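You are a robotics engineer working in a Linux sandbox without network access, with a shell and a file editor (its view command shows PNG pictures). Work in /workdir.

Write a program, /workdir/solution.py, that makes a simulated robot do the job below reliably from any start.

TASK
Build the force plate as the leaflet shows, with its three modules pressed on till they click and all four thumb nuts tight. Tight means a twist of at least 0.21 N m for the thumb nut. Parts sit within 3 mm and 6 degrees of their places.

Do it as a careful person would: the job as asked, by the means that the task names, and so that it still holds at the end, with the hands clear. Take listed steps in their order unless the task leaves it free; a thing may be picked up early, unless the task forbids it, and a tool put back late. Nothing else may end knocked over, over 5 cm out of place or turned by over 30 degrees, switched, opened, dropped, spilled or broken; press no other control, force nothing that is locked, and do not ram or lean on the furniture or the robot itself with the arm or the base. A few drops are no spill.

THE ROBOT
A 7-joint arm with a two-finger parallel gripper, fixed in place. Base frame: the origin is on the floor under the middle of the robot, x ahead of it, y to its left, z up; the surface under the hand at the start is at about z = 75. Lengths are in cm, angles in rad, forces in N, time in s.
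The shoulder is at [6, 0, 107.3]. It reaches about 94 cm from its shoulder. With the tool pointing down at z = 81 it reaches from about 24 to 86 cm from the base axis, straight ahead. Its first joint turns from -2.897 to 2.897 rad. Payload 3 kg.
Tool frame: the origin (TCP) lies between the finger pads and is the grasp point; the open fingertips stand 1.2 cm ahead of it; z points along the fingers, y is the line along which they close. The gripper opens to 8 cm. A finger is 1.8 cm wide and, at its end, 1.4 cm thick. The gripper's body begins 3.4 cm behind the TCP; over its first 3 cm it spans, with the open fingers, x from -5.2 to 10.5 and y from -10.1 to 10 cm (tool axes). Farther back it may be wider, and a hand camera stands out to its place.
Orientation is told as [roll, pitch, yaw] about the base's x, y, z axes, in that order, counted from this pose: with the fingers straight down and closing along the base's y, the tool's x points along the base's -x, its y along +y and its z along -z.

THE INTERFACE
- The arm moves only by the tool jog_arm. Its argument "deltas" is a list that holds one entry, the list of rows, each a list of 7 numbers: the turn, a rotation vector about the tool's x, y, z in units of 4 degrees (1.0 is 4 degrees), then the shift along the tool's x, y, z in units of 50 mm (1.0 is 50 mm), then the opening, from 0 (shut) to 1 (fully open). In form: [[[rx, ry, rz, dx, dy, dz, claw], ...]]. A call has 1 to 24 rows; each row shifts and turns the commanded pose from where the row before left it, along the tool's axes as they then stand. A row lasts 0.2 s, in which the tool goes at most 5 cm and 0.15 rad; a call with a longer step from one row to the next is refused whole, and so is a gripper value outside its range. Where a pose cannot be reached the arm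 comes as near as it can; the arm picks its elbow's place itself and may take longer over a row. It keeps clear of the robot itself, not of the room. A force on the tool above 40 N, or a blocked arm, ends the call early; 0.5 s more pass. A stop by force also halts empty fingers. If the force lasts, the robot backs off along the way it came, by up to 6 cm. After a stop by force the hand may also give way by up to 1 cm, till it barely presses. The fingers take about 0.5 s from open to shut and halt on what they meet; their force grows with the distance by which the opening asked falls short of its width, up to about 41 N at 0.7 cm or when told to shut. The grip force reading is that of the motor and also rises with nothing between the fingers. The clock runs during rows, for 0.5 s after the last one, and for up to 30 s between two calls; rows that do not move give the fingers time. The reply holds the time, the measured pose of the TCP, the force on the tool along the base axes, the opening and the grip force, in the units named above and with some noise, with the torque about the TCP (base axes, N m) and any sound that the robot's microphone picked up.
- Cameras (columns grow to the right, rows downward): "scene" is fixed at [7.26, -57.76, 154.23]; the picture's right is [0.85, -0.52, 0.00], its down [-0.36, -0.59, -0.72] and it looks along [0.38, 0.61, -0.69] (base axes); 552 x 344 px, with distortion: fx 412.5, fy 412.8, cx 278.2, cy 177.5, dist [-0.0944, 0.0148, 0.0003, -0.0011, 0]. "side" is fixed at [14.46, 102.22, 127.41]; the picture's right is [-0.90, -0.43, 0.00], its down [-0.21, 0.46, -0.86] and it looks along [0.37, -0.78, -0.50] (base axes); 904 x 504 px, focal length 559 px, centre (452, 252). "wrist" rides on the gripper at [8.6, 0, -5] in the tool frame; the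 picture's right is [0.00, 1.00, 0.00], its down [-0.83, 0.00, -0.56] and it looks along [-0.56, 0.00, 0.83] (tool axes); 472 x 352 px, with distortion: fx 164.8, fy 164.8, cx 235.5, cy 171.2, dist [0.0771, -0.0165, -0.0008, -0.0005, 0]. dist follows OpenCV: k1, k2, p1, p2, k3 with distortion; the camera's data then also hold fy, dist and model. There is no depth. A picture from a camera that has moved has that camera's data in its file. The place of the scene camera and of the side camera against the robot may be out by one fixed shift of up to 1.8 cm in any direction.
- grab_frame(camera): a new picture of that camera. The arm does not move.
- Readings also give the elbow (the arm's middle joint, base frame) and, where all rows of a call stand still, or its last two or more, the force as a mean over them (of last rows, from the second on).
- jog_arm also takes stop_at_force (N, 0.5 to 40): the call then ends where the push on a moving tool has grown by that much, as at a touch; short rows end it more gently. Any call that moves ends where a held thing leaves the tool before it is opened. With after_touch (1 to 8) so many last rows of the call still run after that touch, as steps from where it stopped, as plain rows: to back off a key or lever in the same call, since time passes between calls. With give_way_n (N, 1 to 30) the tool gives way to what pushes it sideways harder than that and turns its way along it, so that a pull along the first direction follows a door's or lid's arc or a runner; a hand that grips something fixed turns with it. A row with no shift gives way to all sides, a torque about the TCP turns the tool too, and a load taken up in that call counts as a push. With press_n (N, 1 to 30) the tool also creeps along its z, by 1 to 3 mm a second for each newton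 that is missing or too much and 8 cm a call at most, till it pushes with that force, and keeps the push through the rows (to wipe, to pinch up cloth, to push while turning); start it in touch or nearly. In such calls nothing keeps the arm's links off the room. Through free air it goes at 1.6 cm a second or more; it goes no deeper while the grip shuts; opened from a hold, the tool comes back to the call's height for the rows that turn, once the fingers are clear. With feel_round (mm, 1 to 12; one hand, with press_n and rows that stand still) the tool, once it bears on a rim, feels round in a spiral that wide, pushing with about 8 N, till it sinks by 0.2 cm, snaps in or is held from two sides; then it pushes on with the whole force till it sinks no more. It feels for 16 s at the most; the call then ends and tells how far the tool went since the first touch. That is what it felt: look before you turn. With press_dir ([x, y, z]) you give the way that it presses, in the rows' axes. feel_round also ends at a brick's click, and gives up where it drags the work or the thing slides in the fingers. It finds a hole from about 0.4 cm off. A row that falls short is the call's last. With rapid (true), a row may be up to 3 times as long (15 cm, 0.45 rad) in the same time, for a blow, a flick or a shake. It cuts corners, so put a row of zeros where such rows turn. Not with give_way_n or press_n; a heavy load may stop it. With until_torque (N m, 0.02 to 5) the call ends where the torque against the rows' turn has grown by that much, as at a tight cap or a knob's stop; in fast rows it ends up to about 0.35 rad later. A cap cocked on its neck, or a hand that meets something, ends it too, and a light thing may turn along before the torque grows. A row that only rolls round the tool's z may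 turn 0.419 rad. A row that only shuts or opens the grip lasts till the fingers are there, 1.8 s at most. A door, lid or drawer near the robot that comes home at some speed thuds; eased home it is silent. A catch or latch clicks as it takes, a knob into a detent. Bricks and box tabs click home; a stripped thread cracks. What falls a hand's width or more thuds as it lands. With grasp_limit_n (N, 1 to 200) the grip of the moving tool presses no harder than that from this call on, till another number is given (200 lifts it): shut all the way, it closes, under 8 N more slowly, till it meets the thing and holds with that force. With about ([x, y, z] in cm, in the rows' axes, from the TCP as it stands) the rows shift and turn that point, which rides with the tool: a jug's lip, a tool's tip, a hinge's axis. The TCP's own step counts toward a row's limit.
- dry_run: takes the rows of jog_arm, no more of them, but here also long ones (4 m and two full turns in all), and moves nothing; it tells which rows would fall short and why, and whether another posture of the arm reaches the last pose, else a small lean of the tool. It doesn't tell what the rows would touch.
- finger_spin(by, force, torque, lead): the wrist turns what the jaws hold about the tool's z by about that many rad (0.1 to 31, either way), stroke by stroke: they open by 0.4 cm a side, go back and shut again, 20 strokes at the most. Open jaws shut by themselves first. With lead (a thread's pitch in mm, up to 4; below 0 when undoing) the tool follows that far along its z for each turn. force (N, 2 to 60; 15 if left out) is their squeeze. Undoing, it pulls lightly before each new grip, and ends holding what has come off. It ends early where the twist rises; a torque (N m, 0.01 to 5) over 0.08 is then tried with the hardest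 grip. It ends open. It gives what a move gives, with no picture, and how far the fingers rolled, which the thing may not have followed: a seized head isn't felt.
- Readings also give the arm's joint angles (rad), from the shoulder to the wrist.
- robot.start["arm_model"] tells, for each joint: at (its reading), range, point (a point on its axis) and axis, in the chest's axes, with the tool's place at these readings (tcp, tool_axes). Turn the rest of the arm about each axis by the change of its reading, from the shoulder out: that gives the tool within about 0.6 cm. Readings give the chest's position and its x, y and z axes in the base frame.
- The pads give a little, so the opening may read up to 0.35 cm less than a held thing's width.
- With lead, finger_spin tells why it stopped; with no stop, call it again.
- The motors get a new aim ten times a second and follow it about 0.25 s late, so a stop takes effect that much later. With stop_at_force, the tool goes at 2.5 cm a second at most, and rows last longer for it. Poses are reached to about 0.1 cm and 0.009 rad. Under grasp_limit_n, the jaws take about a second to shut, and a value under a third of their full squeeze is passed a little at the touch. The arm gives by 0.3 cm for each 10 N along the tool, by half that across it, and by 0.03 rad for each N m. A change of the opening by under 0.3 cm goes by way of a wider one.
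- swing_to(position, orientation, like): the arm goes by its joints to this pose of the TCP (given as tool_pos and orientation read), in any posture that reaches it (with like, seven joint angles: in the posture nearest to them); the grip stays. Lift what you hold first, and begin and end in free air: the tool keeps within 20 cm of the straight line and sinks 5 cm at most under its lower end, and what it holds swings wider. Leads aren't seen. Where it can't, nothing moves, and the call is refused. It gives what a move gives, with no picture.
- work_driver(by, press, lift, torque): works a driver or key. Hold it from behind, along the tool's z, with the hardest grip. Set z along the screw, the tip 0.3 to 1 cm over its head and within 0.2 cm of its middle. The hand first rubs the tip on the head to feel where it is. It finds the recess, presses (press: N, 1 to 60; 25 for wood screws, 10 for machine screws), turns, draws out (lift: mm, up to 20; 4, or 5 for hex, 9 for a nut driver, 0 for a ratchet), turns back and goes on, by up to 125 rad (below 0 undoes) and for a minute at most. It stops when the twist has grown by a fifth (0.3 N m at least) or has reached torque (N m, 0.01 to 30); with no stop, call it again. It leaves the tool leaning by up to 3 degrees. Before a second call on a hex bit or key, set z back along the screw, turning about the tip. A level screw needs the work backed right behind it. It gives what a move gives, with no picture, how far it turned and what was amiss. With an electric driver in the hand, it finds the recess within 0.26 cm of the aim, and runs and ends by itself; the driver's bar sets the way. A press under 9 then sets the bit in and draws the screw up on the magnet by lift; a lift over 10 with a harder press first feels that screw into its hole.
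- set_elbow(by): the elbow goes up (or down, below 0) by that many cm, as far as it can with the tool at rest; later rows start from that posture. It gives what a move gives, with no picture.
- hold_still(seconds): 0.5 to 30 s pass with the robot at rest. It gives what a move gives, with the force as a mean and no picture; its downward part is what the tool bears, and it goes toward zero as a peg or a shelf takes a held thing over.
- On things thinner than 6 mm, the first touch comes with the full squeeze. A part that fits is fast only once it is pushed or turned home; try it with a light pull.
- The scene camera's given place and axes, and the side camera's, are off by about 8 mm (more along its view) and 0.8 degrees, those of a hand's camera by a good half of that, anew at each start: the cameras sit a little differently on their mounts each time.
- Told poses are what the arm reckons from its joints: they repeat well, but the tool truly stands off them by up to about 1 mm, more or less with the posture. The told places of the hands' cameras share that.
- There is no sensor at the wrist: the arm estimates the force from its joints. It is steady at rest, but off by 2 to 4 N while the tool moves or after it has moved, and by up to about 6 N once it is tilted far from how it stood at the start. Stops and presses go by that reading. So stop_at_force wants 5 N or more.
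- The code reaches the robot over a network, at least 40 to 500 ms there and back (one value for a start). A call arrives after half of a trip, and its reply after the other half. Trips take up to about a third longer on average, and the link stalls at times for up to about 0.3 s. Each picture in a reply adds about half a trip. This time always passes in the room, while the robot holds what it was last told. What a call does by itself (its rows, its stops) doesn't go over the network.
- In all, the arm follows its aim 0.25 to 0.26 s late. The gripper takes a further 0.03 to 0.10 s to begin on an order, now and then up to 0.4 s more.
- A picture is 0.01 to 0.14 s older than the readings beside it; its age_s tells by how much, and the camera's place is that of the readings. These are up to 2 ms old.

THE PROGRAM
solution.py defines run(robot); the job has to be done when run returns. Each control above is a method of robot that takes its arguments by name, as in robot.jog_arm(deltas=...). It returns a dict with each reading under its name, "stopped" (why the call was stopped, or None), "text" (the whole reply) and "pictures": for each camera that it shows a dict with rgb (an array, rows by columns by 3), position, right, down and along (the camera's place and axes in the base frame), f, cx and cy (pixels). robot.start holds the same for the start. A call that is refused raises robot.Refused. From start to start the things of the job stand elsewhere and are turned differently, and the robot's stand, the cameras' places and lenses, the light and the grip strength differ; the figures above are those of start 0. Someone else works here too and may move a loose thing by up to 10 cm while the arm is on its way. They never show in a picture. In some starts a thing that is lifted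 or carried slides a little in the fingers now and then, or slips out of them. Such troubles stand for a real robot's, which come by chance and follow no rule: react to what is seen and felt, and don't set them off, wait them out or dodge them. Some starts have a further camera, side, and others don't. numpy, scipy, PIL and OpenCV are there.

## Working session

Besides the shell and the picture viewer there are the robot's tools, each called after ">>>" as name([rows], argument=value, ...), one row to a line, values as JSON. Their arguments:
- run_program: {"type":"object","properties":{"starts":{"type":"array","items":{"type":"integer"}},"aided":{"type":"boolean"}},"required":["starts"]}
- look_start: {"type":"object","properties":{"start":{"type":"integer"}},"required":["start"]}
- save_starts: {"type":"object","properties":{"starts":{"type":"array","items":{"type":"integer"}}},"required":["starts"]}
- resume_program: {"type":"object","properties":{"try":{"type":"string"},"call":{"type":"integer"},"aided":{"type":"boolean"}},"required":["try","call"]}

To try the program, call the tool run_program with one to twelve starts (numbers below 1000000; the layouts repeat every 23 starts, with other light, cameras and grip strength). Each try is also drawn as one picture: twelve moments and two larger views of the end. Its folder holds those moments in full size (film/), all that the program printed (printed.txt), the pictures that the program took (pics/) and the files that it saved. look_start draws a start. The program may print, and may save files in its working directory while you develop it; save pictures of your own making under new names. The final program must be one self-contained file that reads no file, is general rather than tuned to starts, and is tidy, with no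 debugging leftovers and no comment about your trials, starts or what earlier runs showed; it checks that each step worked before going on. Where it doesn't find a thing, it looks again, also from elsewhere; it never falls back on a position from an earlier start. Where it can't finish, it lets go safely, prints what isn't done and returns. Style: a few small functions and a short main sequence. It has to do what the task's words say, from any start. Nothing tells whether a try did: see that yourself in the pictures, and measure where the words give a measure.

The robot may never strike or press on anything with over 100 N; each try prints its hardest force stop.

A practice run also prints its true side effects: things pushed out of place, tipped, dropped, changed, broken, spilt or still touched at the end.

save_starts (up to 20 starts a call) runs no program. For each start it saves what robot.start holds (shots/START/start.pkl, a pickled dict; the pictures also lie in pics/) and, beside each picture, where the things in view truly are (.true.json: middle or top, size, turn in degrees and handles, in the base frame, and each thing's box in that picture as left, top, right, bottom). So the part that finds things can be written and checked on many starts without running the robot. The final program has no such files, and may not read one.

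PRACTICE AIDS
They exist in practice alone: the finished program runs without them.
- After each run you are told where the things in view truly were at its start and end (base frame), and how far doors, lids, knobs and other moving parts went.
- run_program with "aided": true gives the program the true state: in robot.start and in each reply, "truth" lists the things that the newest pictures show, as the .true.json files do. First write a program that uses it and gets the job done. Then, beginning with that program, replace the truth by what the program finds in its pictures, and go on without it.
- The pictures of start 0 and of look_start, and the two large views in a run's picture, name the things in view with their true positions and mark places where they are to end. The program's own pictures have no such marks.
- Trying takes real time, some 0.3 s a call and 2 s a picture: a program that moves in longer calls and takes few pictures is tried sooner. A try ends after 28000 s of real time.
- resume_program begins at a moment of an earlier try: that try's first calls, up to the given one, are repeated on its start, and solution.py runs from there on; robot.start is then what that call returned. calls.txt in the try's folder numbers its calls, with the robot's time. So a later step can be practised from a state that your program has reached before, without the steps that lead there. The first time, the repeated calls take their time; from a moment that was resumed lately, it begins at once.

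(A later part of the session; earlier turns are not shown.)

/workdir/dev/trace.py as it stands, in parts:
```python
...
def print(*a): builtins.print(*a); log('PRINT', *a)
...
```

>>> run_program(starts=[148,149,150,151,152,153,155,156,157,158,159,160])

```text
start 148: the program ran to its end; ended at 1343 s after 855 calls; force stops 1, the hardest at 40 N; side effects: none; picture: runs/047_start148/film.png
truly, at the start (base frame, cm): force plate base middle [54.5, 27.9, 77.6], turned -94.0 degrees; load ring middle [38.3, 24.3, 76.1], turned 35.0 degrees; load ring middle [37.8, 2.3, 76.1], turned -127.0 degrees; load ring middle [34.4, -24.9, 76.1], turned -40.0 degrees; load ring middle [71.9, -23.2, 76.1], turned 128.0 degrees; deck plate middle [59.8, 65.7, 77.7], turned -177.0 degrees; fence peg middle [49.7, 3.7, 76.8], turned 31.0 degrees; fence peg middle [72.6, 13.5, 76.8], turned 22.0 degrees; fence peg middle [57.8, 9.2, 76.8], turned 40.0 degrees; fence peg middle [72.0, 2.8, 76.8], turned 2.0 degrees; vibration sensor middle [36.7, -7.5, 77.1], turned 4.0 degrees; vibration sensor middle [37.1, -16.4, 77.1], turned 97.0 degrees; backing board middle [40.7, 69.2, 75.6], turned 108.0 degrees; pine test piece middle [42.0, 47.8, 77.2], turned 173.0 degrees; amplifier module middle [39.3, 11.5, 75.9], turned 159.0 degrees; battery module middle [53.6, -27.3, 76.5], turned 113.0 degrees
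truly, at the end (base frame, cm): force plate base middle [54.5, 27.9, 77.6], turned -94.0 degrees; load ring middle [53.0, 38.6, 77.3], turned 45.0 degrees; load ring middle [51.4, 17.5, 77.3], turned -140.0 degrees; load ring middle [59.8, 16.9, 77.3], turned 14.0 degrees; load ring middle [61.4, 37.8, 77.3], turned -162.0 degrees; deck plate middle [56.5, 27.6, 80.0], turned 86.0 degrees; fence peg middle [53.7, 31.5, 79.5], turned 72.0 degrees; fence peg middle [59.8, 31.0, 79.5], turned 80.0 degrees; fence peg middle [53.2, 24.3, 79.5], turned 34.0 degrees; fence peg middle [59.3, 23.9, 79.5], turned 43.0 degrees; vibration sensor middle [55.8, 17.2, 79.9], turned -17.0 degrees; vibration sensor middle [57.3, 38.1, 79.9], turned -147.0 degrees; backing board middle [56.5, 27.7, 79.6], turned 86.0 degrees; pine test piece middle [56.5, 27.6, 82.4], turned 86.0 degrees; amplifier module middle [56.4, 27.7, 77.1], turned 87.0 degrees; battery module middle [47.5, 32.6, 77.8], turned 86.0 degrees
amplifier module: it is not seen where it was; trying again
load ring: the fingers did not get a good hold; trying again
deck plate: it would not go in; trying again
The force plate is built.

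start 149: the program ran to its end; ended at 1229 s after 747 calls; force stops 2, the hardest at 40 N; side effects: none; picture: runs/047_start149/film.png
truly, at the start (base frame, cm): force plate base middle [31.7, 45.1, 77.6], turned -52.0 degrees; load ring middle [57.2, 15.0, 76.1], turned 69.0 degrees; load ring middle [50.4, 0.2, 76.1], turned -41.0 degrees; load ring middle [62.5, 1.2, 76.1], turned -94.0 degrees; load ring middle [61.0, 42.0, 76.1], turned -29.0 degrees; deck plate middle [12.9, 74.8, 77.9], turned 45.0 degrees; fence peg middle [52.2, 10.1, 76.8], turned -160.0 degrees; fence peg middle [63.8, 18.5, 76.8], turned -142.0 degrees; fence peg middle [47.8, 5.6, 76.8], turned -54.0 degrees; fence peg middle [54.7, 4.4, 76.8], turned 146.0 degrees; vibration sensor middle [81.3, 25.6, 77.1], turned 24.0 degrees; vibration sensor middle [50.7, 24.1, 77.1], turned -66.0 degrees; backing board middle [3.2, 51.6, 75.6], turned -97.0 degrees; pine test piece middle [22.8, 28.2, 77.2], turned 124.0 degrees; amplifier module middle [43.3, 20.4, 75.9], turned -137.0 degrees; battery module middle [48.9, 32.1, 76.5], turned -138.0 degrees
truly, at the end (base frame, cm): force plate base middle [31.7, 45.0, 77.6], turned -53.0 degrees; load ring middle [30.2, 57.1, 77.3], turned 120.0 degrees; load ring middle [36.3, 35.4, 77.3], turned -5.0 degrees; load ring middle [23.5, 52.0, 77.3], turned -30.0 degrees; load ring middle [43.0, 40.4, 77.3], turned 23.0 degrees; deck plate middle [33.3, 46.2, 80.0], turned -52.0 degrees; fence peg middle [28.7, 47.2, 79.5], turned -108.0 degrees; fence peg middle [33.5, 50.9, 79.5], turned -88.0 degrees; fence peg middle [33.1, 41.5, 79.5], turned 12.0 degrees; fence peg middle [38.0, 45.3, 79.5], turned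 -162.0 degrees; vibration sensor middle [26.9, 54.5, 79.9], turned 167.0 degrees; vibration sensor middle [39.8, 37.9, 79.9], turned -150.0 degrees; backing board middle [33.4, 46.2, 79.6], turned -52.0 degrees; pine test piece middle [33.3, 46.1, 82.4], turned 127.0 degrees; amplifier module middle [33.3, 46.2, 77.1], turned -53.0 degrees; battery module middle [23.2, 43.9, 77.7], turned 127.0 degrees
amplifier module: it is not seen where it was; trying again
The force plate is built.

start 150: the program ran to its end; ended at 1390 s after 867 calls; force stops 1, the hardest at 40 N; side effects: none; picture: runs/047_start150/film.png
truly, at the start (base frame, cm): force plate base middle [63.5, 31.7, 77.6], turned -112.0 degrees; load ring middle [80.0, -9.1, 76.1], turned -172.0 degrees; load ring middle [55.3, -6.3, 76.1], turned 177.0 degrees; load ring middle [45.9, 23.5, 76.1], turned 67.0 degrees; load ring middle [83.1, -14.7, 76.1], turned 7.0 degrees; deck plate middle [64.9, 67.5, 78.2], turned -126.0 degrees; fence peg middle [61.9, 4.9, 76.8], turned 25.0 degrees; fence peg middle [55.0, 8.0, 76.8], turned 62.0 degrees; fence peg middle [59.2, -11.7, 76.8], turned -79.0 degrees; fence peg middle [73.0, -20.2, 76.8], turned 149.0 degrees; vibration sensor middle [58.1, -1.1, 77.1], turned -171.0 degrees; vibration sensor middle [55.1, 12.1, 77.1], turned 162.0 degrees; backing board middle [46.9, 70.8, 75.6], turned -122.0 degrees; pine test piece middle [44.7, 57.2, 77.2], turned 153.0 degrees; amplifier module middle [62.4, -5.7, 75.9], turned -175.0 degrees; battery module middle [63.0, -24.2, 76.5], turned -83.0 degrees
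truly, at the end (base frame, cm): force plate base middle [63.2, 31.7, 77.6], turned -112.0 degrees; load ring middle [57.2, 22.8, 77.3], turned -164.0 degrees; load ring middle [65.2, 42.3, 77.3], turned -160.0 degrees; load ring middle [73.0, 39.0, 77.3], turned -7.0 degrees; load ring middle [64.9, 19.7, 77.3], turned 67.0 degrees; deck plate middle [65.1, 30.9, 80.0], turned -112.0 degrees; fence peg middle [60.9, 28.6, 79.5], turned 49.0 degrees; fence peg middle [69.2, 33.1, 79.5], turned 70.0 degrees; fence peg middle [66.6, 26.4, 79.5], turned -39.0 degrees; fence peg middle [63.7, 35.4, 79.5], turned -157.0 degrees; vibration sensor middle [61.1, 21.2, 79.9], turned -101.0 degrees; vibration sensor middle [69.0, 40.7, 79.9], turned -142.0 degrees; backing board middle [65.1, 30.7, 79.6], turned -112.0 degrees; pine test piece middle [65.1, 30.8, 82.4], turned 68.0 degrees; amplifier module middle [65.1, 30.9, 77.1], turned -112.0 degrees; battery module middle [58.1, 38.4, 77.8], turned -113.0 degrees
load ring: it slipped out of the fingers; trying again
thumb nut: it slipped out of the fingers; trying again
The force plate is built.

start 151: the program ran to its end; ended at 1291 s after 883 calls; force stops 0; side effects: none; picture: runs/047_start151/film.png
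truly, at the start (base frame, cm): force plate base middle [45.2, 39.3, 77.6], turned -49.0 degrees; load ring middle [63.5, 22.9, 76.1], turned -127.0 degrees; load ring middle [66.7, 10.3, 76.1], turned -56.0 degrees; load ring middle [46.4, 17.2, 76.1], turned 104.0 degrees; load ring middle [80.7, -0.8, 76.1], turned -99.0 degrees; deck plate middle [27.8, 79.4, 78.1], turned -85.0 degrees; fence peg middle [62.6, 15.8, 76.8], turned 159.0 degrees; fence peg middle [80.0, 27.4, 76.8], turned -21.0 degrees; fence peg middle [57.1, 49.5, 76.8], turned -165.0 degrees; fence peg middle [65.6, 40.9, 76.8], turned 161.0 degrees; vibration sensor middle [68.4, 20.7, 77.1], turned 28.0 degrees; vibration sensor middle [74.7, 13.3, 77.1], turned -73.0 degrees; backing board middle [8.7, 61.0, 75.6], turned -151.0 degrees; pine test piece middle [21.8, 51.3, 77.2], turned -120.0 degrees; amplifier module middle [24.4, 37.3, 75.9], turned 151.0 degrees; battery module middle [62.9, -0.3, 76.5], turned 128.0 degrees
truly, at the end (base frame, cm): force plate base middle [45.0, 39.2, 77.6], turned -49.0 degrees; load ring middle [42.7, 51.1, 77.3], turned -122.0 degrees; load ring middle [56.5, 35.4, 77.3], turned -29.0 degrees; load ring middle [50.3, 29.9, 77.3], turned 115.0 degrees; load ring middle [36.3, 45.7, 77.3], turned -45.0 degrees; deck plate middle [46.4, 40.5, 80.0], turned 131.0 degrees; fence peg middle [46.4, 45.2, 79.5], turned -144.0 degrees; fence peg middle [41.8, 41.2, 79.5], turned -138.0 degrees; fence peg middle [51.1, 39.8, 79.5], turned -136.0 degrees; fence peg middle [46.5, 35.8, 79.5], turned -111.0 degrees; vibration sensor middle [39.4, 48.4, 79.9], turned 148.0 degrees; vibration sensor middle [53.4, 32.6, 79.9], turned -137.0 degrees; backing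 board middle [46.4, 40.7, 79.6], turned 132.0 degrees; pine test piece middle [46.5, 40.5, 82.4], turned 131.0 degrees; amplifier module middle [46.5, 40.5, 77.1], turned 131.0 degrees; battery module middle [36.6, 37.5, 77.7], turned 131.0 degrees
fence peg: it slipped out of the fingers; trying again
pine test piece: it slipped out of the fingers; trying again
battery module: it is not seen where it was; trying again
battery module: it slipped out of the fingers; trying again
The force plate is built.

start 152: the program ran to its end; ended at 1202 s after 780 calls; force stops 0; side effects: none; picture: runs/047_start152/film.png
truly, at the start (base frame, cm): force plate base middle [39.8, 53.6, 77.6], turned 137.0 degrees; load ring middle [74.4, 37.2, 76.1], turned -26.0 degrees; load ring middle [84.4, 17.7, 76.1], turned 55.0 degrees; load ring middle [57.4, 19.6, 76.1], turned 168.0 degrees; load ring middle [36.2, 26.1, 76.1], turned 66.0 degrees; deck plate middle [5.3, 83.8, 76.6], turned -146.0 degrees; fence peg middle [32.5, 40.5, 76.8], turned 120.0 degrees; fence peg middle [29.3, 28.8, 76.8], turned 90.0 degrees; fence peg middle [57.8, 47.8, 76.8], turned 84.0 degrees; fence peg middle [49.3, 23.7, 76.8], turned -59.0 degrees; vibration sensor middle [60.3, 25.0, 77.1], turned -73.0 degrees; vibration sensor middle [50.6, 31.0, 77.1], turned -85.0 degrees; backing board middle [22.5, 43.0, 75.6], turned -64.0 degrees; pine test piece middle [5.3, 61.4, 77.2], turned -12.0 degrees; amplifier module middle [56.3, 34.0, 75.9], turned -43.0 degrees; battery module middle [70.9, 17.4, 76.5], turned 73.0 degrees
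truly, at the end (base frame, cm): force plate base middle [39.5, 53.4, 77.6], turned 136.0 degrees; load ring middle [42.9, 41.7, 77.3], turned 37.0 degrees; load ring middle [27.6, 56.1, 77.3], turned 150.0 degrees; load ring middle [48.7, 47.7, 77.3], turned -161.0 degrees; load ring middle [33.5, 62.3, 77.3], turned 82.0 degrees; deck plate middle [38.2, 52.0, 80.0], turned 137.0 degrees; fence peg middle [37.7, 56.6, 79.5], turned -179.0 degrees; fence peg middle [42.9, 51.7, 79.5], turned 107.0 degrees; fence peg middle [38.7, 47.3, 79.5], turned 161.0 degrees; fence peg middle [33.5, 52.2, 79.5], turned -23.0 degrees; vibration sensor middle [45.8, 44.8, 79.9], turned -147.0 degrees; vibration sensor middle [30.5, 59.2, 79.9], turned 19.0 degrees; backing board middle [38.1, 52.0, 79.6], turned -43.0 degrees; pine test piece middle [38.2, 51.9, 82.4], turned -44.0 degrees; amplifier module middle [38.1, 51.9, 77.1], turned -44.0 degrees; battery module middle [47.6, 55.7, 77.8], turned -43.0 degrees
thumb nut: it is not seen where it was; trying again
The force plate is built.

start 153: the program ran to its end; ended at 1211 s after 786 calls; force stops 1, the hardest at 40 N; side effects: none; picture: runs/047_start153/film.png
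truly, at the start (base frame, cm): force plate base middle [42.4, 35.4, 77.6], turned -45.0 degrees; load ring middle [74.5, 33.9, 76.1], turned -88.0 degrees; load ring middle [83.5, 7.5, 76.1], turned -42.0 degrees; load ring middle [53.7, 44.9, 76.1], turned -68.0 degrees; load ring middle [64.1, 19.4, 76.1], turned -96.0 degrees; deck plate middle [21.8, 60.0, 78.1], turned -69.0 degrees; fence peg middle [34.3, 17.9, 76.8], turned -106.0 degrees; fence peg middle [49.8, 0.1, 76.8], turned -147.0 degrees; fence peg middle [57.9, 0.7, 76.8], turned 87.0 degrees; fence peg middle [70.7, 8.0, 76.8], turned -165.0 degrees; vibration sensor middle [67.9, 31.6, 77.1], turned -172.0 degrees; vibration sensor middle [80.2, 22.4, 77.1], turned 111.0 degrees; backing board middle [1.3, 65.9, 75.6], turned 49.0 degrees; pine test piece middle [14.2, 42.7, 77.2], turned -38.0 degrees; amplifier module middle [63.4, -5.8, 75.9], turned 64.0 degrees; battery module middle [74.8, -5.6, 76.5], turned -100.0 degrees
truly, at the end (base frame, cm): force plate base middle [42.2, 35.3, 77.6], turned -45.0 degrees; load ring middle [33.3, 41.2, 77.3], turned 77.0 degrees; load ring middle [54.0, 32.2, 77.3], turned 106.0 degrees; load ring middle [39.3, 47.1, 77.3], turned 7.0 degrees; load ring middle [48.0, 26.3, 77.3], turned -85.0 degrees; deck plate middle [43.6, 36.7, 80.0], turned 135.0 degrees; fence peg middle [38.8, 37.0, 79.5], turned -90.0 degrees; fence peg middle [48.3, 36.3, 79.5], turned -90.0 degrees; fence peg middle [43.9, 32.0, 79.5], turned 161.0 degrees; fence peg middle [43.2, 41.4, 79.5], turned -90.0 degrees; vibration sensor middle [51.0, 29.2, 79.9], turned 144.0 degrees; vibration sensor middle [36.2, 44.1, 79.9], turned -130.0 degrees; backing board middle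 [43.5, 36.8, 79.6], turned 135.0 degrees; pine test piece middle [43.6, 36.7, 82.4], turned -45.0 degrees; amplifier module middle [43.7, 36.7, 77.1], turned 134.0 degrees; battery module middle [34.1, 33.2, 77.8], turned -45.0 degrees
load ring: it is not seen where it was; trying again
The force plate is built.

start 155: the program ran to its end; ended at 1589 s after 851 calls; force stops 0; side effects: none; picture: runs/047_start155/film.png
truly, at the start (base frame, cm): force plate base middle [47.2, 35.1, 77.6], turned -48.0 degrees; load ring middle [43.7, 13.2, 76.1], turned -19.0 degrees; load ring middle [62.0, -2.5, 76.1], turned 140.0 degrees; load ring middle [79.8, -6.9, 76.1], turned 173.0 degrees; load ring middle [91.6, 2.0, 76.1], turned -78.0 degrees; deck plate middle [15.3, 68.4, 77.7], turned -165.0 degrees; fence peg middle [67.6, 12.6, 76.8], turned -106.0 degrees; fence peg middle [62.9, 43.1, 76.8], turned 87.0 degrees; fence peg middle [55.6, 5.3, 76.8], turned 76.0 degrees; fence peg middle [46.0, 8.4, 76.8], turned -121.0 degrees; vibration sensor middle [68.2, 16.2, 75.9], turned -57.0 degrees; vibration sensor middle [77.9, 31.5, 77.1], turned 42.0 degrees; backing board middle [24.9, 49.3, 75.6], turned 35.0 degrees; pine test piece middle [29.8, 25.2, 77.2], turned 148.0 degrees; amplifier module middle [48.9, 3.5, 75.9], turned -159.0 degrees; battery module middle [61.0, 16.4, 76.5], turned -99.0 degrees
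truly, at the end (base frame, cm): force plate base middle [47.2, 35.1, 77.6], turned -48.0 degrees; load ring middle [52.5, 25.8, 77.3], turned -6.0 degrees; load ring middle [38.5, 41.6, 77.3], turned -161.0 degrees; load ring middle [44.9, 47.1, 77.3], turned -126.0 degrees; load ring middle [58.7, 31.4, 77.3], turned 158.0 degrees; deck plate middle [48.7, 36.4, 80.0], turned 131.0 degrees; fence peg middle [44.1, 37.1, 79.5], turned -79.0 degrees; fence peg middle [48.6, 41.1, 79.5], turned 146.0 degrees; fence peg middle [53.4, 35.7, 79.5], turned 117.0 degrees; fence peg middle [48.9, 31.6, 79.5], turned -64.0 degrees; vibration sensor middle [55.6, 28.5, 79.9], turned -107.0 degrees; vibration sensor middle [41.8, 44.2, 79.9], turned 68.0 degrees; backing board middle [48.7, 36.5, 79.6], turned 131.0 degrees; pine test piece middle [48.8, 36.4, 82.4], turned 132.0 degrees; amplifier module middle [48.7, 36.4, 77.1], turned 131.0 degrees; battery module middle [38.9, 33.3, 77.7], turned -49.0 degrees
The force plate is built.

start 156: the program ran to its end; ended at 1183 s after 794 calls; force stops 2, the hardest at 40 N; side effects: none; picture: runs/047_start156/film.png
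truly, at the start (base frame, cm): force plate base middle [40.5, 39.6, 77.6], turned -108.0 degrees; load ring middle [55.9, 16.4, 76.1], turned 88.0 degrees; load ring middle [90.2, 7.1, 76.1], turned -19.0 degrees; load ring middle [42.0, 10.8, 76.1], turned 99.0 degrees; load ring middle [80.2, 37.6, 76.1], turned -152.0 degrees; deck plate middle [13.9, 69.4, 77.8], turned 88.0 degrees; fence peg middle [65.7, 18.5, 76.8], turned -60.0 degrees; fence peg middle [58.9, 23.9, 76.8], turned -32.0 degrees; fence peg middle [72.4, 28.3, 76.8], turned 0.0 degrees; fence peg middle [55.1, 26.5, 76.8], turned -27.0 degrees; vibration sensor middle [81.4, 24.0, 77.1], turned 35.0 degrees; vibration sensor middle [71.2, -0.8, 77.1], turned -107.0 degrees; backing board middle [2.3, 62.4, 75.6], turned -119.0 degrees; pine test piece middle [11.6, 45.1, 77.2], turned -31.0 degrees; amplifier module middle [51.2, 10.1, 75.9], turned 120.0 degrees; battery module middle [58.4, 3.9, 76.5], turned -112.0 degrees
truly, at the end (base frame, cm): force plate base middle [40.3, 39.6, 77.6], turned -108.0 degrees; load ring middle [41.5, 50.2, 77.3], turned 130.0 degrees; load ring middle [42.9, 27.7, 77.3], turned 126.0 degrees; load ring middle [34.9, 30.3, 77.3], turned 126.0 degrees; load ring middle [49.5, 47.6, 77.3], turned -154.0 degrees; deck plate middle [42.2, 39.0, 80.0], turned 72.0 degrees; fence peg middle [40.4, 43.4, 79.5], turned -32.0 degrees; fence peg middle [38.2, 36.6, 79.5], turned -20.0 degrees; fence peg middle [46.2, 41.6, 79.5], turned 40.0 degrees; fence peg middle [44.0, 34.7, 79.5], turned -46.0 degrees; vibration sensor middle [39.0, 29.1, 79.9], turned 108.0 degrees; vibration sensor middle [45.5, 49.1, 79.9], turned -36.0 degrees; backing board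 middle [42.2, 39.1, 79.6], turned -108.0 degrees; pine test piece middle [42.2, 39.0, 82.4], turned -108.0 degrees; amplifier module middle [42.2, 39.0, 77.1], turned 72.0 degrees; battery module middle [34.7, 45.9, 77.8], turned -108.0 degrees
The force plate is built.

start 157: the program ran to its end; ended at 1367 s after 857 calls; force stops 0; side effects: none; picture: runs/047_start157/film.png
truly, at the start (base frame, cm): force plate base middle [46.0, 38.9, 77.6], turned -45.0 degrees; load ring middle [37.6, 18.0, 76.1], turned 0.0 degrees; load ring middle [54.0, 14.7, 76.1], turned 131.0 degrees; load ring middle [58.6, 23.0, 76.1], turned -9.0 degrees; load ring middle [66.9, -6.9, 76.1], turned 89.0 degrees; deck plate middle [26.6, 74.1, 78.0], turned 51.0 degrees; fence peg middle [53.8, 6.0, 76.8], turned -57.0 degrees; fence peg middle [81.9, 25.5, 76.8], turned 14.0 degrees; fence peg middle [79.3, 10.2, 76.8], turned 128.0 degrees; fence peg middle [79.3, 35.4, 76.8], turned 101.0 degrees; vibration sensor middle [72.2, 12.1, 77.1], turned -98.0 degrees; vibration sensor middle [72.9, -0.2, 77.1], turned 1.0 degrees; backing board middle [8.5, 61.6, 75.6], turned -103.0 degrees; pine test piece middle [22.1, 41.0, 77.2], turned 133.0 degrees; amplifier module middle [62.4, 2.9, 75.9], turned 94.0 degrees; battery module middle [68.5, 17.9, 76.5], turned 22.0 degrees
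truly, at the end (base frame, cm): force plate base middle [45.7, 38.8, 77.6], turned -45.0 degrees; load ring middle [57.6, 35.7, 77.3], turned -15.0 degrees; load ring middle [36.8, 44.8, 77.3], turned 147.0 degrees; load ring middle [42.8, 50.6, 77.3], turned 24.0 degrees; load ring middle [51.5, 29.7, 77.3], turned 127.0 degrees; deck plate middle [47.2, 40.2, 80.0], turned -45.0 degrees; fence peg middle [51.9, 39.8, 79.5], turned -14.0 degrees; fence peg middle [47.6, 35.6, 79.5], turned 11.0 degrees; fence peg middle [42.6, 40.6, 79.5], turned 160.0 degrees; fence peg middle [46.9, 45.0, 79.5], turned -20.0 degrees; vibration sensor middle [54.6, 32.8, 79.9], turned -159.0 degrees; vibration sensor middle [39.8, 47.7, 79.9], turned 138.0 degrees; backing board middle [47.2, 40.3, 79.6], turned -45.0 degrees; pine test piece middle [47.3, 40.3, 82.4], turned 135.0 degrees; amplifier module middle [47.2, 40.2, 77.1], turned 135.0 degrees; battery module middle [37.6, 36.6, 77.8], turned -45.0 degrees
load ring: it slipped out of the fingers; trying again
thumb nut: it is not seen where it was; trying again
The force plate is built.

start 158: the program ran to its end; ended at 1407 s after 933 calls; force stops 1, the hardest at 40 N; side effects: none; picture: runs/047_start158/film.png
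truly, at the start (base frame, cm): force plate base middle [38.9, 46.0, 77.6], turned -45.0 degrees; load ring middle [56.3, 51.1, 76.1], turned -101.0 degrees; load ring middle [48.1, 60.5, 76.1], turned 38.0 degrees; load ring middle [79.7, 16.4, 76.1], turned 74.0 degrees; load ring middle [52.5, 14.0, 76.1], turned 8.0 degrees; deck plate middle [16.1, 70.4, 77.9], turned 48.0 degrees; fence peg middle [54.4, 34.2, 76.8], turned -100.0 degrees; fence peg middle [52.0, 22.8, 76.8], turned 102.0 degrees; fence peg middle [46.2, 17.6, 76.8], turned -73.0 degrees; fence peg middle [65.0, 2.1, 76.8], turned 80.0 degrees; vibration sensor middle [70.8, 17.9, 77.1], turned 142.0 degrees; vibration sensor middle [65.8, 24.3, 77.1], turned 175.0 degrees; backing board middle [16.3, 67.5, 75.6], turned 114.0 degrees; pine test piece middle [27.4, 35.2, 77.2], turned -72.0 degrees; amplifier module middle [60.1, 20.0, 75.9], turned 75.0 degrees; battery module middle [41.8, 24.1, 76.5], turned -39.0 degrees
truly, at the end (base frame, cm): force plate base middle [38.8, 45.9, 77.6], turned -45.0 degrees; load ring middle [35.8, 57.7, 77.3], turned -110.0 degrees; load ring middle [50.6, 42.8, 77.3], turned 60.0 degrees; load ring middle [44.5, 36.9, 77.3], turned 105.0 degrees; load ring middle [29.8, 51.9, 77.3], turned 53.0 degrees; deck plate middle [40.2, 47.4, 80.0], turned -45.0 degrees; fence peg middle [39.8, 52.1, 79.5], turned -70.0 degrees; fence peg middle [44.9, 47.0, 79.5], turned 92.0 degrees; fence peg middle [35.5, 47.8, 79.5], turned -40.0 degrees; fence peg middle [40.6, 42.6, 79.5], turned 146.0 degrees; vibration sensor middle [32.7, 54.8, 79.9], turned -97.0 degrees; vibration sensor middle [47.6, 40.0, 79.9], turned -66.0 degrees; backing board middle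 [40.1, 47.5, 79.6], turned 135.0 degrees; pine test piece middle [40.3, 47.4, 82.4], turned -45.0 degrees; amplifier module middle [40.2, 47.3, 77.1], turned 135.0 degrees; battery module middle [30.6, 43.7, 77.8], turned -45.0 degrees
load ring: it slipped out of the fingers; trying again
fence peg: it would not go in; trying again
The force plate is built.

start 159: the program ran to its end; ended at 1535 s after 939 calls; force stops 1, the hardest at 40 N; side effects: none; picture: runs/047_start159/film.png
truly, at the start (base frame, cm): force plate base middle [34.5, 52.9, 77.6], turned -51.0 degrees; load ring middle [33.4, 29.8, 76.1], turned 82.0 degrees; load ring middle [39.7, 17.2, 76.1], turned -177.0 degrees; load ring middle [55.5, 34.0, 76.1], turned 3.0 degrees; load ring middle [55.9, 14.6, 76.1], turned -63.0 degrees; deck plate middle [11.9, 73.7, 77.5], turned 31.0 degrees; fence peg middle [61.1, 45.3, 76.8], turned -36.0 degrees; fence peg middle [77.2, 35.6, 76.8], turned 152.0 degrees; fence peg middle [81.2, 31.8, 76.8], turned 24.0 degrees; fence peg middle [47.3, 40.5, 76.8], turned 144.0 degrees; vibration sensor middle [60.6, 8.4, 77.1], turned -103.0 degrees; vibration sensor middle [50.3, 9.4, 77.1], turned 94.0 degrees; backing board middle [10.6, 64.2, 75.6], turned 165.0 degrees; pine test piece middle [25.5, 36.6, 77.2], turned 101.0 degrees; amplifier module middle [62.3, 25.2, 75.9], turned -33.0 degrees; battery module middle [47.4, 23.5, 76.5], turned 120.0 degrees
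truly, at the end (base frame, cm): force plate base middle [34.4, 52.9, 77.6], turned -51.0 degrees; load ring middle [32.7, 64.9, 77.3], turned 91.0 degrees; load ring middle [45.8, 48.6, 77.3], turned -149.0 degrees; load ring middle [39.3, 43.3, 77.3], turned 28.0 degrees; load ring middle [26.1, 59.7, 77.3], turned -10.0 degrees; deck plate middle [36.0, 54.1, 80.0], turned -51.0 degrees; fence peg middle [40.7, 53.2, 79.5], turned 19.0 degrees; fence peg middle [35.9, 49.4, 79.5], turned -112.0 degrees; fence peg middle [36.1, 58.8, 79.5], turned -162.0 degrees; fence peg middle [31.4, 55.0, 79.5], turned 42.0 degrees; vibration sensor middle [29.4, 62.3, 79.9], turned 11.0 degrees; vibration sensor middle [42.6, 46.0, 79.9], turned -153.0 degrees; backing board middle [36.1, 54.1, 79.6], turned 129.0 degrees; pine test piece middle [36.1, 54.1, 82.4], turned 128.0 degrees; amplifier module middle [35.9, 54.1, 77.1], turned -51.0 degrees; battery module middle [26.0, 51.5, 77.7], turned 129.0 degrees
load ring: it slipped out of the fingers; trying again
fence peg: it is out of reach; trying again
fence peg: something is in the way of the fingers; trying again
fence peg: something is in the way of the fingers; trying again
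The force plate is built.

start 160: the program ran to its end; ended at 1624 s after 876 calls; force stops 0; side effects: none; picture: runs/047_start160/film.png
truly, at the start (base frame, cm): force plate base middle [37.2, 44.4, 77.6], turned -42.0 degrees; load ring middle [63.4, 49.6, 76.1], turned -59.0 degrees; load ring middle [25.1, 33.3, 76.1], turned 74.0 degrees; load ring middle [75.1, 6.3, 76.1], turned -137.0 degrees; load ring middle [52.2, 8.2, 76.1], turned -116.0 degrees; deck plate middle [21.2, 69.2, 77.1], turned 44.0 degrees; fence peg middle [46.5, 27.8, 76.8], turned 30.0 degrees; fence peg middle [68.9, 42.4, 76.8], turned -147.0 degrees; fence peg middle [45.3, 57.9, 76.8], turned -155.0 degrees; fence peg middle [71.5, 16.8, 76.8], turned 116.0 degrees; vibration sensor middle [70.6, 9.4, 77.1], turned -114.0 degrees; vibration sensor middle [73.6, 12.9, 77.1], turned 76.0 degrees; backing board middle [0.8, 76.8, 75.6], turned -41.0 degrees; pine test piece middle [9.5, 52.2, 77.2], turned 118.0 degrees; amplifier module middle [20.1, 53.5, 75.9], turned -35.0 degrees; battery module middle [67.9, 4.9, 76.5], turned 166.0 degrees
truly, at the end (base frame, cm): force plate base middle [37.1, 44.4, 77.6], turned -42.0 degrees; load ring middle [49.0, 42.0, 77.3], turned 170.0 degrees; load ring middle [33.4, 56.0, 77.3], turned 77.0 degrees; load ring middle [43.4, 35.7, 77.3], turned -165.0 degrees; load ring middle [27.8, 49.8, 77.3], turned -68.0 degrees; deck plate middle [38.4, 46.0, 80.0], turned -42.0 degrees; fence peg middle [37.8, 50.6, 79.5], turned 79.0 degrees; fence peg middle [43.1, 45.9, 79.5], turned -113.0 degrees; fence peg middle [39.0, 41.3, 79.5], turned -106.0 degrees; fence peg middle [33.7, 46.2, 79.5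], turned 163.0 degrees; vibration sensor middle [30.6, 53.0, 79.9], turned 23.0 degrees; vibration sensor middle [46.2, 38.9, 79.9], turned 19.0 degrees; backing board middle [38.4, 46.0, 79.6], turned -42.0 degrees; pine test piece middle [38.5, 46.0, 82.4], turned 138.0 degrees; amplifier module middle [38.4, 45.8, 77.1], turned -42.0 degrees; battery module middle [29.0, 41.7, 77.7], turned 138.0 degrees
load ring: it is not seen where it was; trying again
load ring: something is in the way of the fingers; trying again
load ring: something is in the way of the fingers; trying again
load ring: something is in the way of the fingers; trying again
The force plate is built.
```

```bash
cd /workdir; ls runs/047_start148 runs/047_start148/film; cp solution.py dev/solution_047.py; cp -r src dev/src047
```

```text
runs/047_start148:
calls.txt
film
film.png
pics
printed.txt
solution.py

runs/047_start148/film:
00_0s.png
01_41s.png
02_95s.png
03_137s.png
04_221s.png
05_309s.png
06_480s.png
07_664s.png
08_818s.png
09_959s.png
10_1180s.png
11_1343s.png
```

View /workdir/runs/047_start148/film.png

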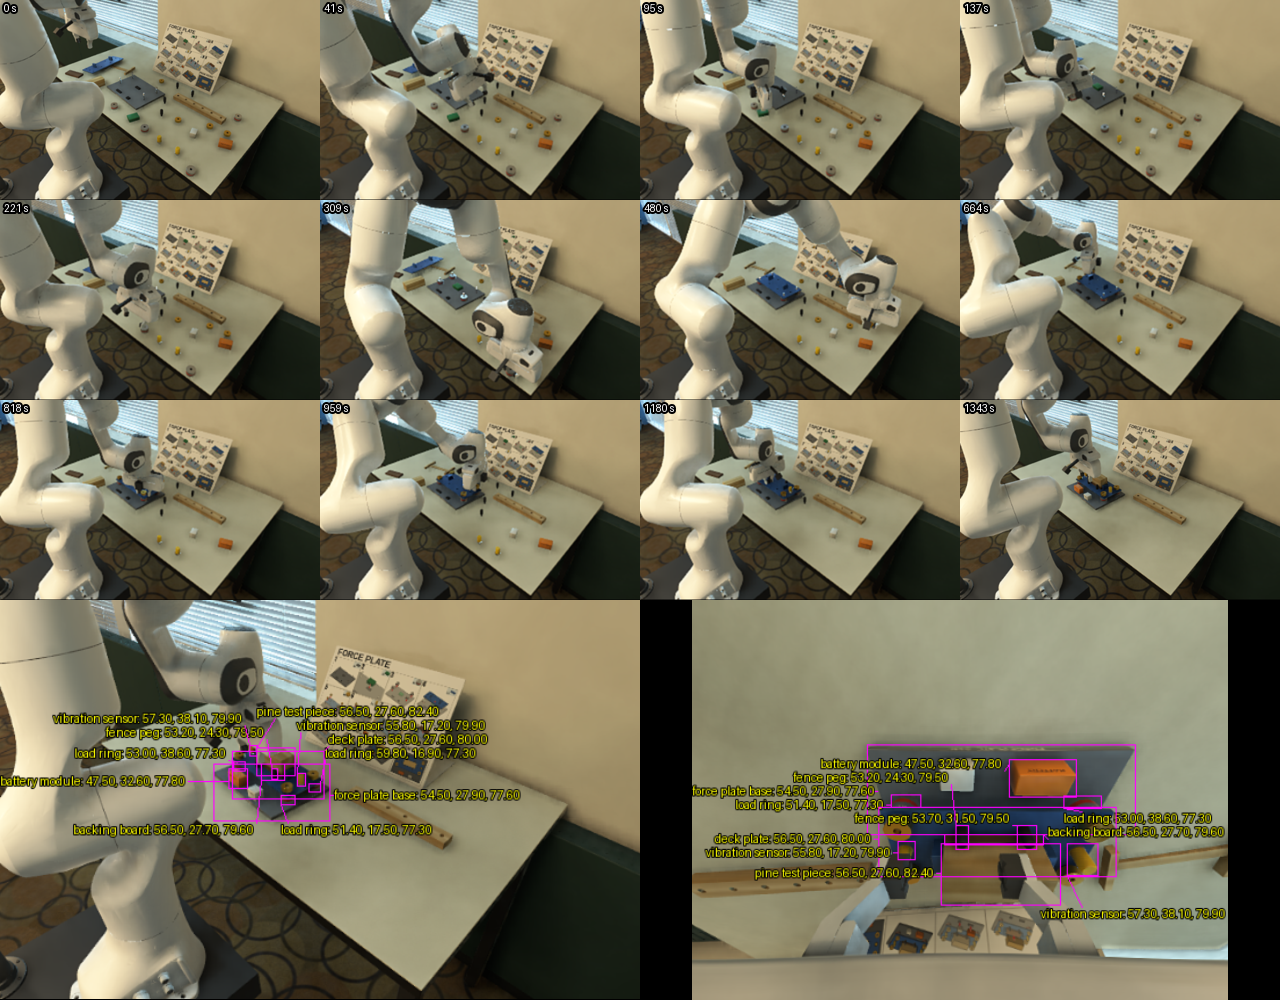

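```bash
cd /workdir
ls runs/047_start148/pics | tail -4; sed -n 300,312p runs/047_start148/calls.txt | cut -c1-250
cat > /tmp/m.py <<'E'
import glob,cv2,numpy as np
tiles=[]
for d in sorted(glob.glob('/workdir/runs/047_start*')):
    f=sorted(glob.glob(d+'/pics/*wrist.png'))[-1]
    im=cv2.imread(f)[40:300,70:410]
    im=cv2.resize(im,None,fx=1.3,fy=1.3,interpolation=cv2.INTER_CUBIC)
    cv2.putText(im,d[-3:],(5,20),0,0.7,(0,0,255),2)
    tiles.append(im)
cv2.imwrite('/tmp/m047.png',np.vstack([np.hstack(tiles[i:i+4]) for i in (0,4,8)]))
E
python /tmp/m.py
```

```text
903_wrist.json
903_wrist.png
913_wrist.json
913_wrist.png
300 449.2 s jog_arm
301 454.6 s jog_arm
302 455.4 s jog_arm
303 456.6 s jog_arm
304 457.8 s jog_arm
305 457.9 s dry_run
306 461.3 s jog_arm
307 461.4 s grab_frame
308 463.7 s dry_run
309 468.1 s jog_arm
310 468.2 s grab_frame
311 471.2 s dry_run
312 473.8 s jog_arm
```

View /tmp/m047.png

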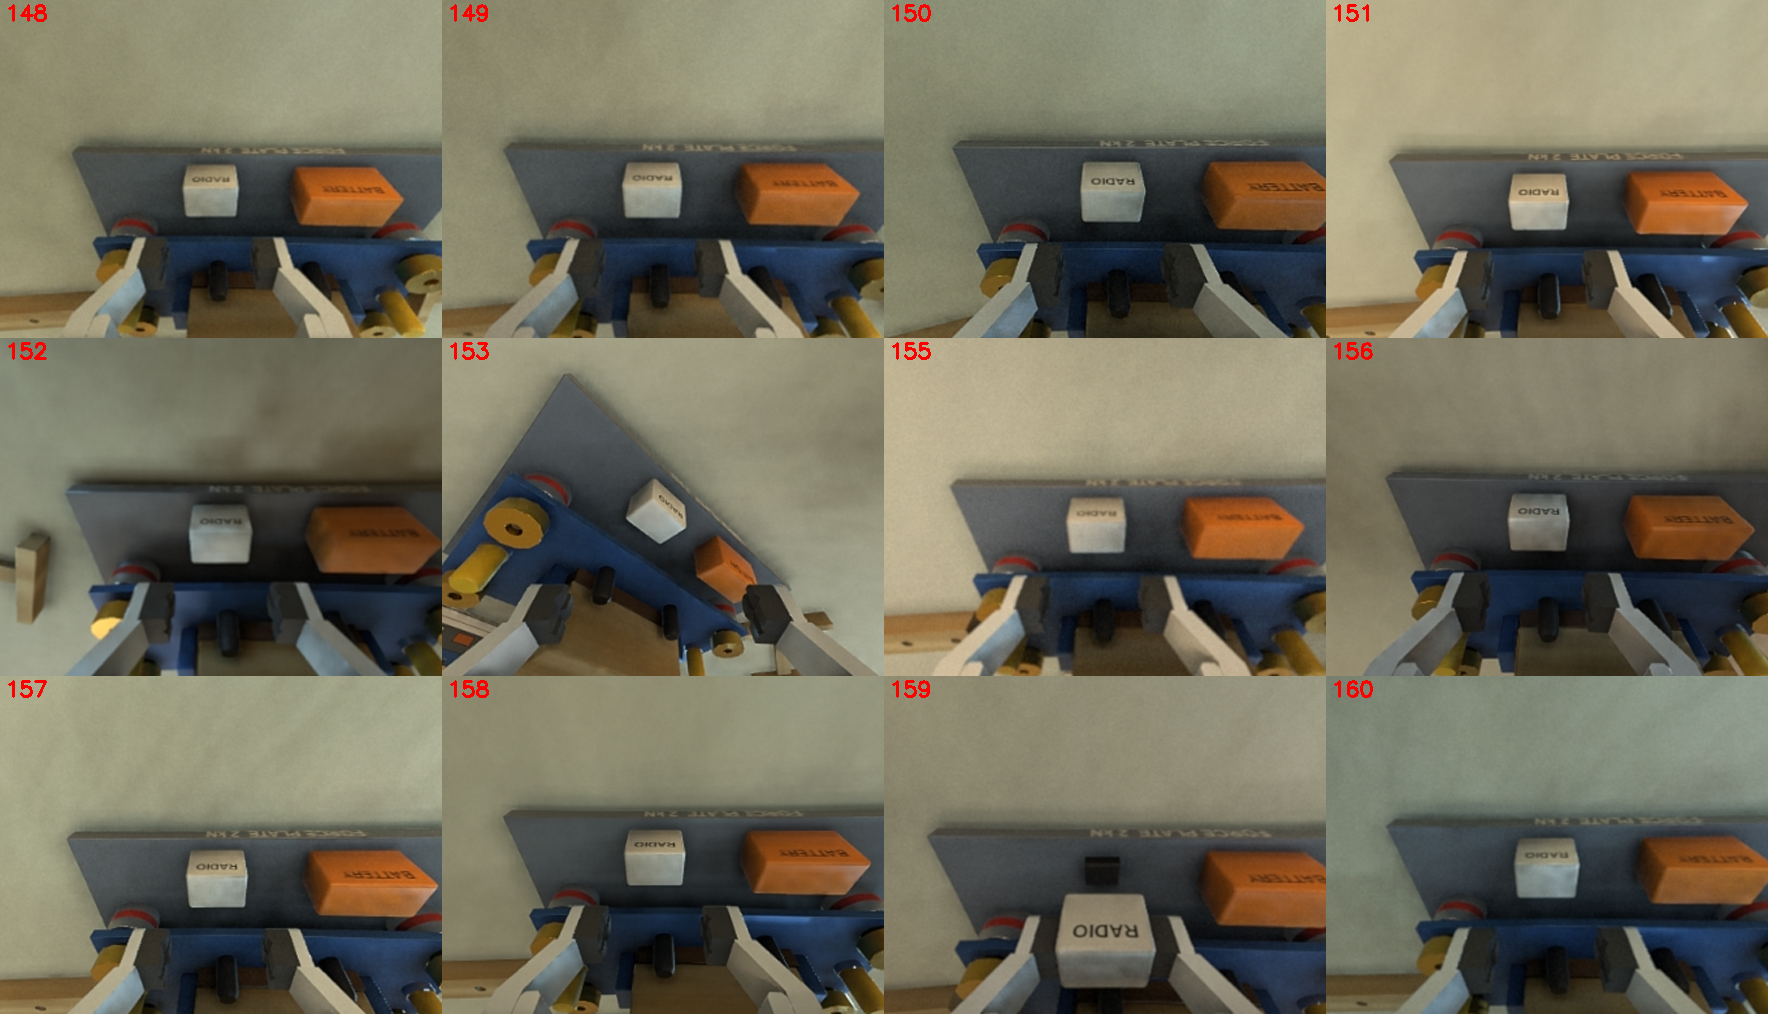

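```bash
cd /workdir; ls runs/047_start159/pics | sort -n | tail -4
cat > /tmp/m.py <<'E'
import glob,cv2,numpy as np,os
tiles=[]
for d in sorted(glob.glob('/workdir/runs/047_start*')):
    f=sorted(glob.glob(d+'/film/*.png'))[-1]
    im=cv2.imread(f)
    cv2.putText(im,d[-3:],(5,20),0,0.7,(0,0,255),2)
    tiles.append(im)
print(tiles[0].shape)
cv2.imwrite('/tmp/m047b.png',np.vstack([np.hstack(tiles[i:i+3]) for i in (0,3,6,9)]))
f=sorted(glob.glob('/workdir/runs/047_start159/pics/*wrist.png'),key=lambda f:int(os.path.basename(f).split('_')[0]))[-1]
cv2.imwrite('/tmp/l159.png',cv2.imread(f))
E
python /tmp/m.py
```

```text
990_wrist.json
990_wrist.png
1000_wrist.json
1000_wrist.png
(400, 640, 3)
```

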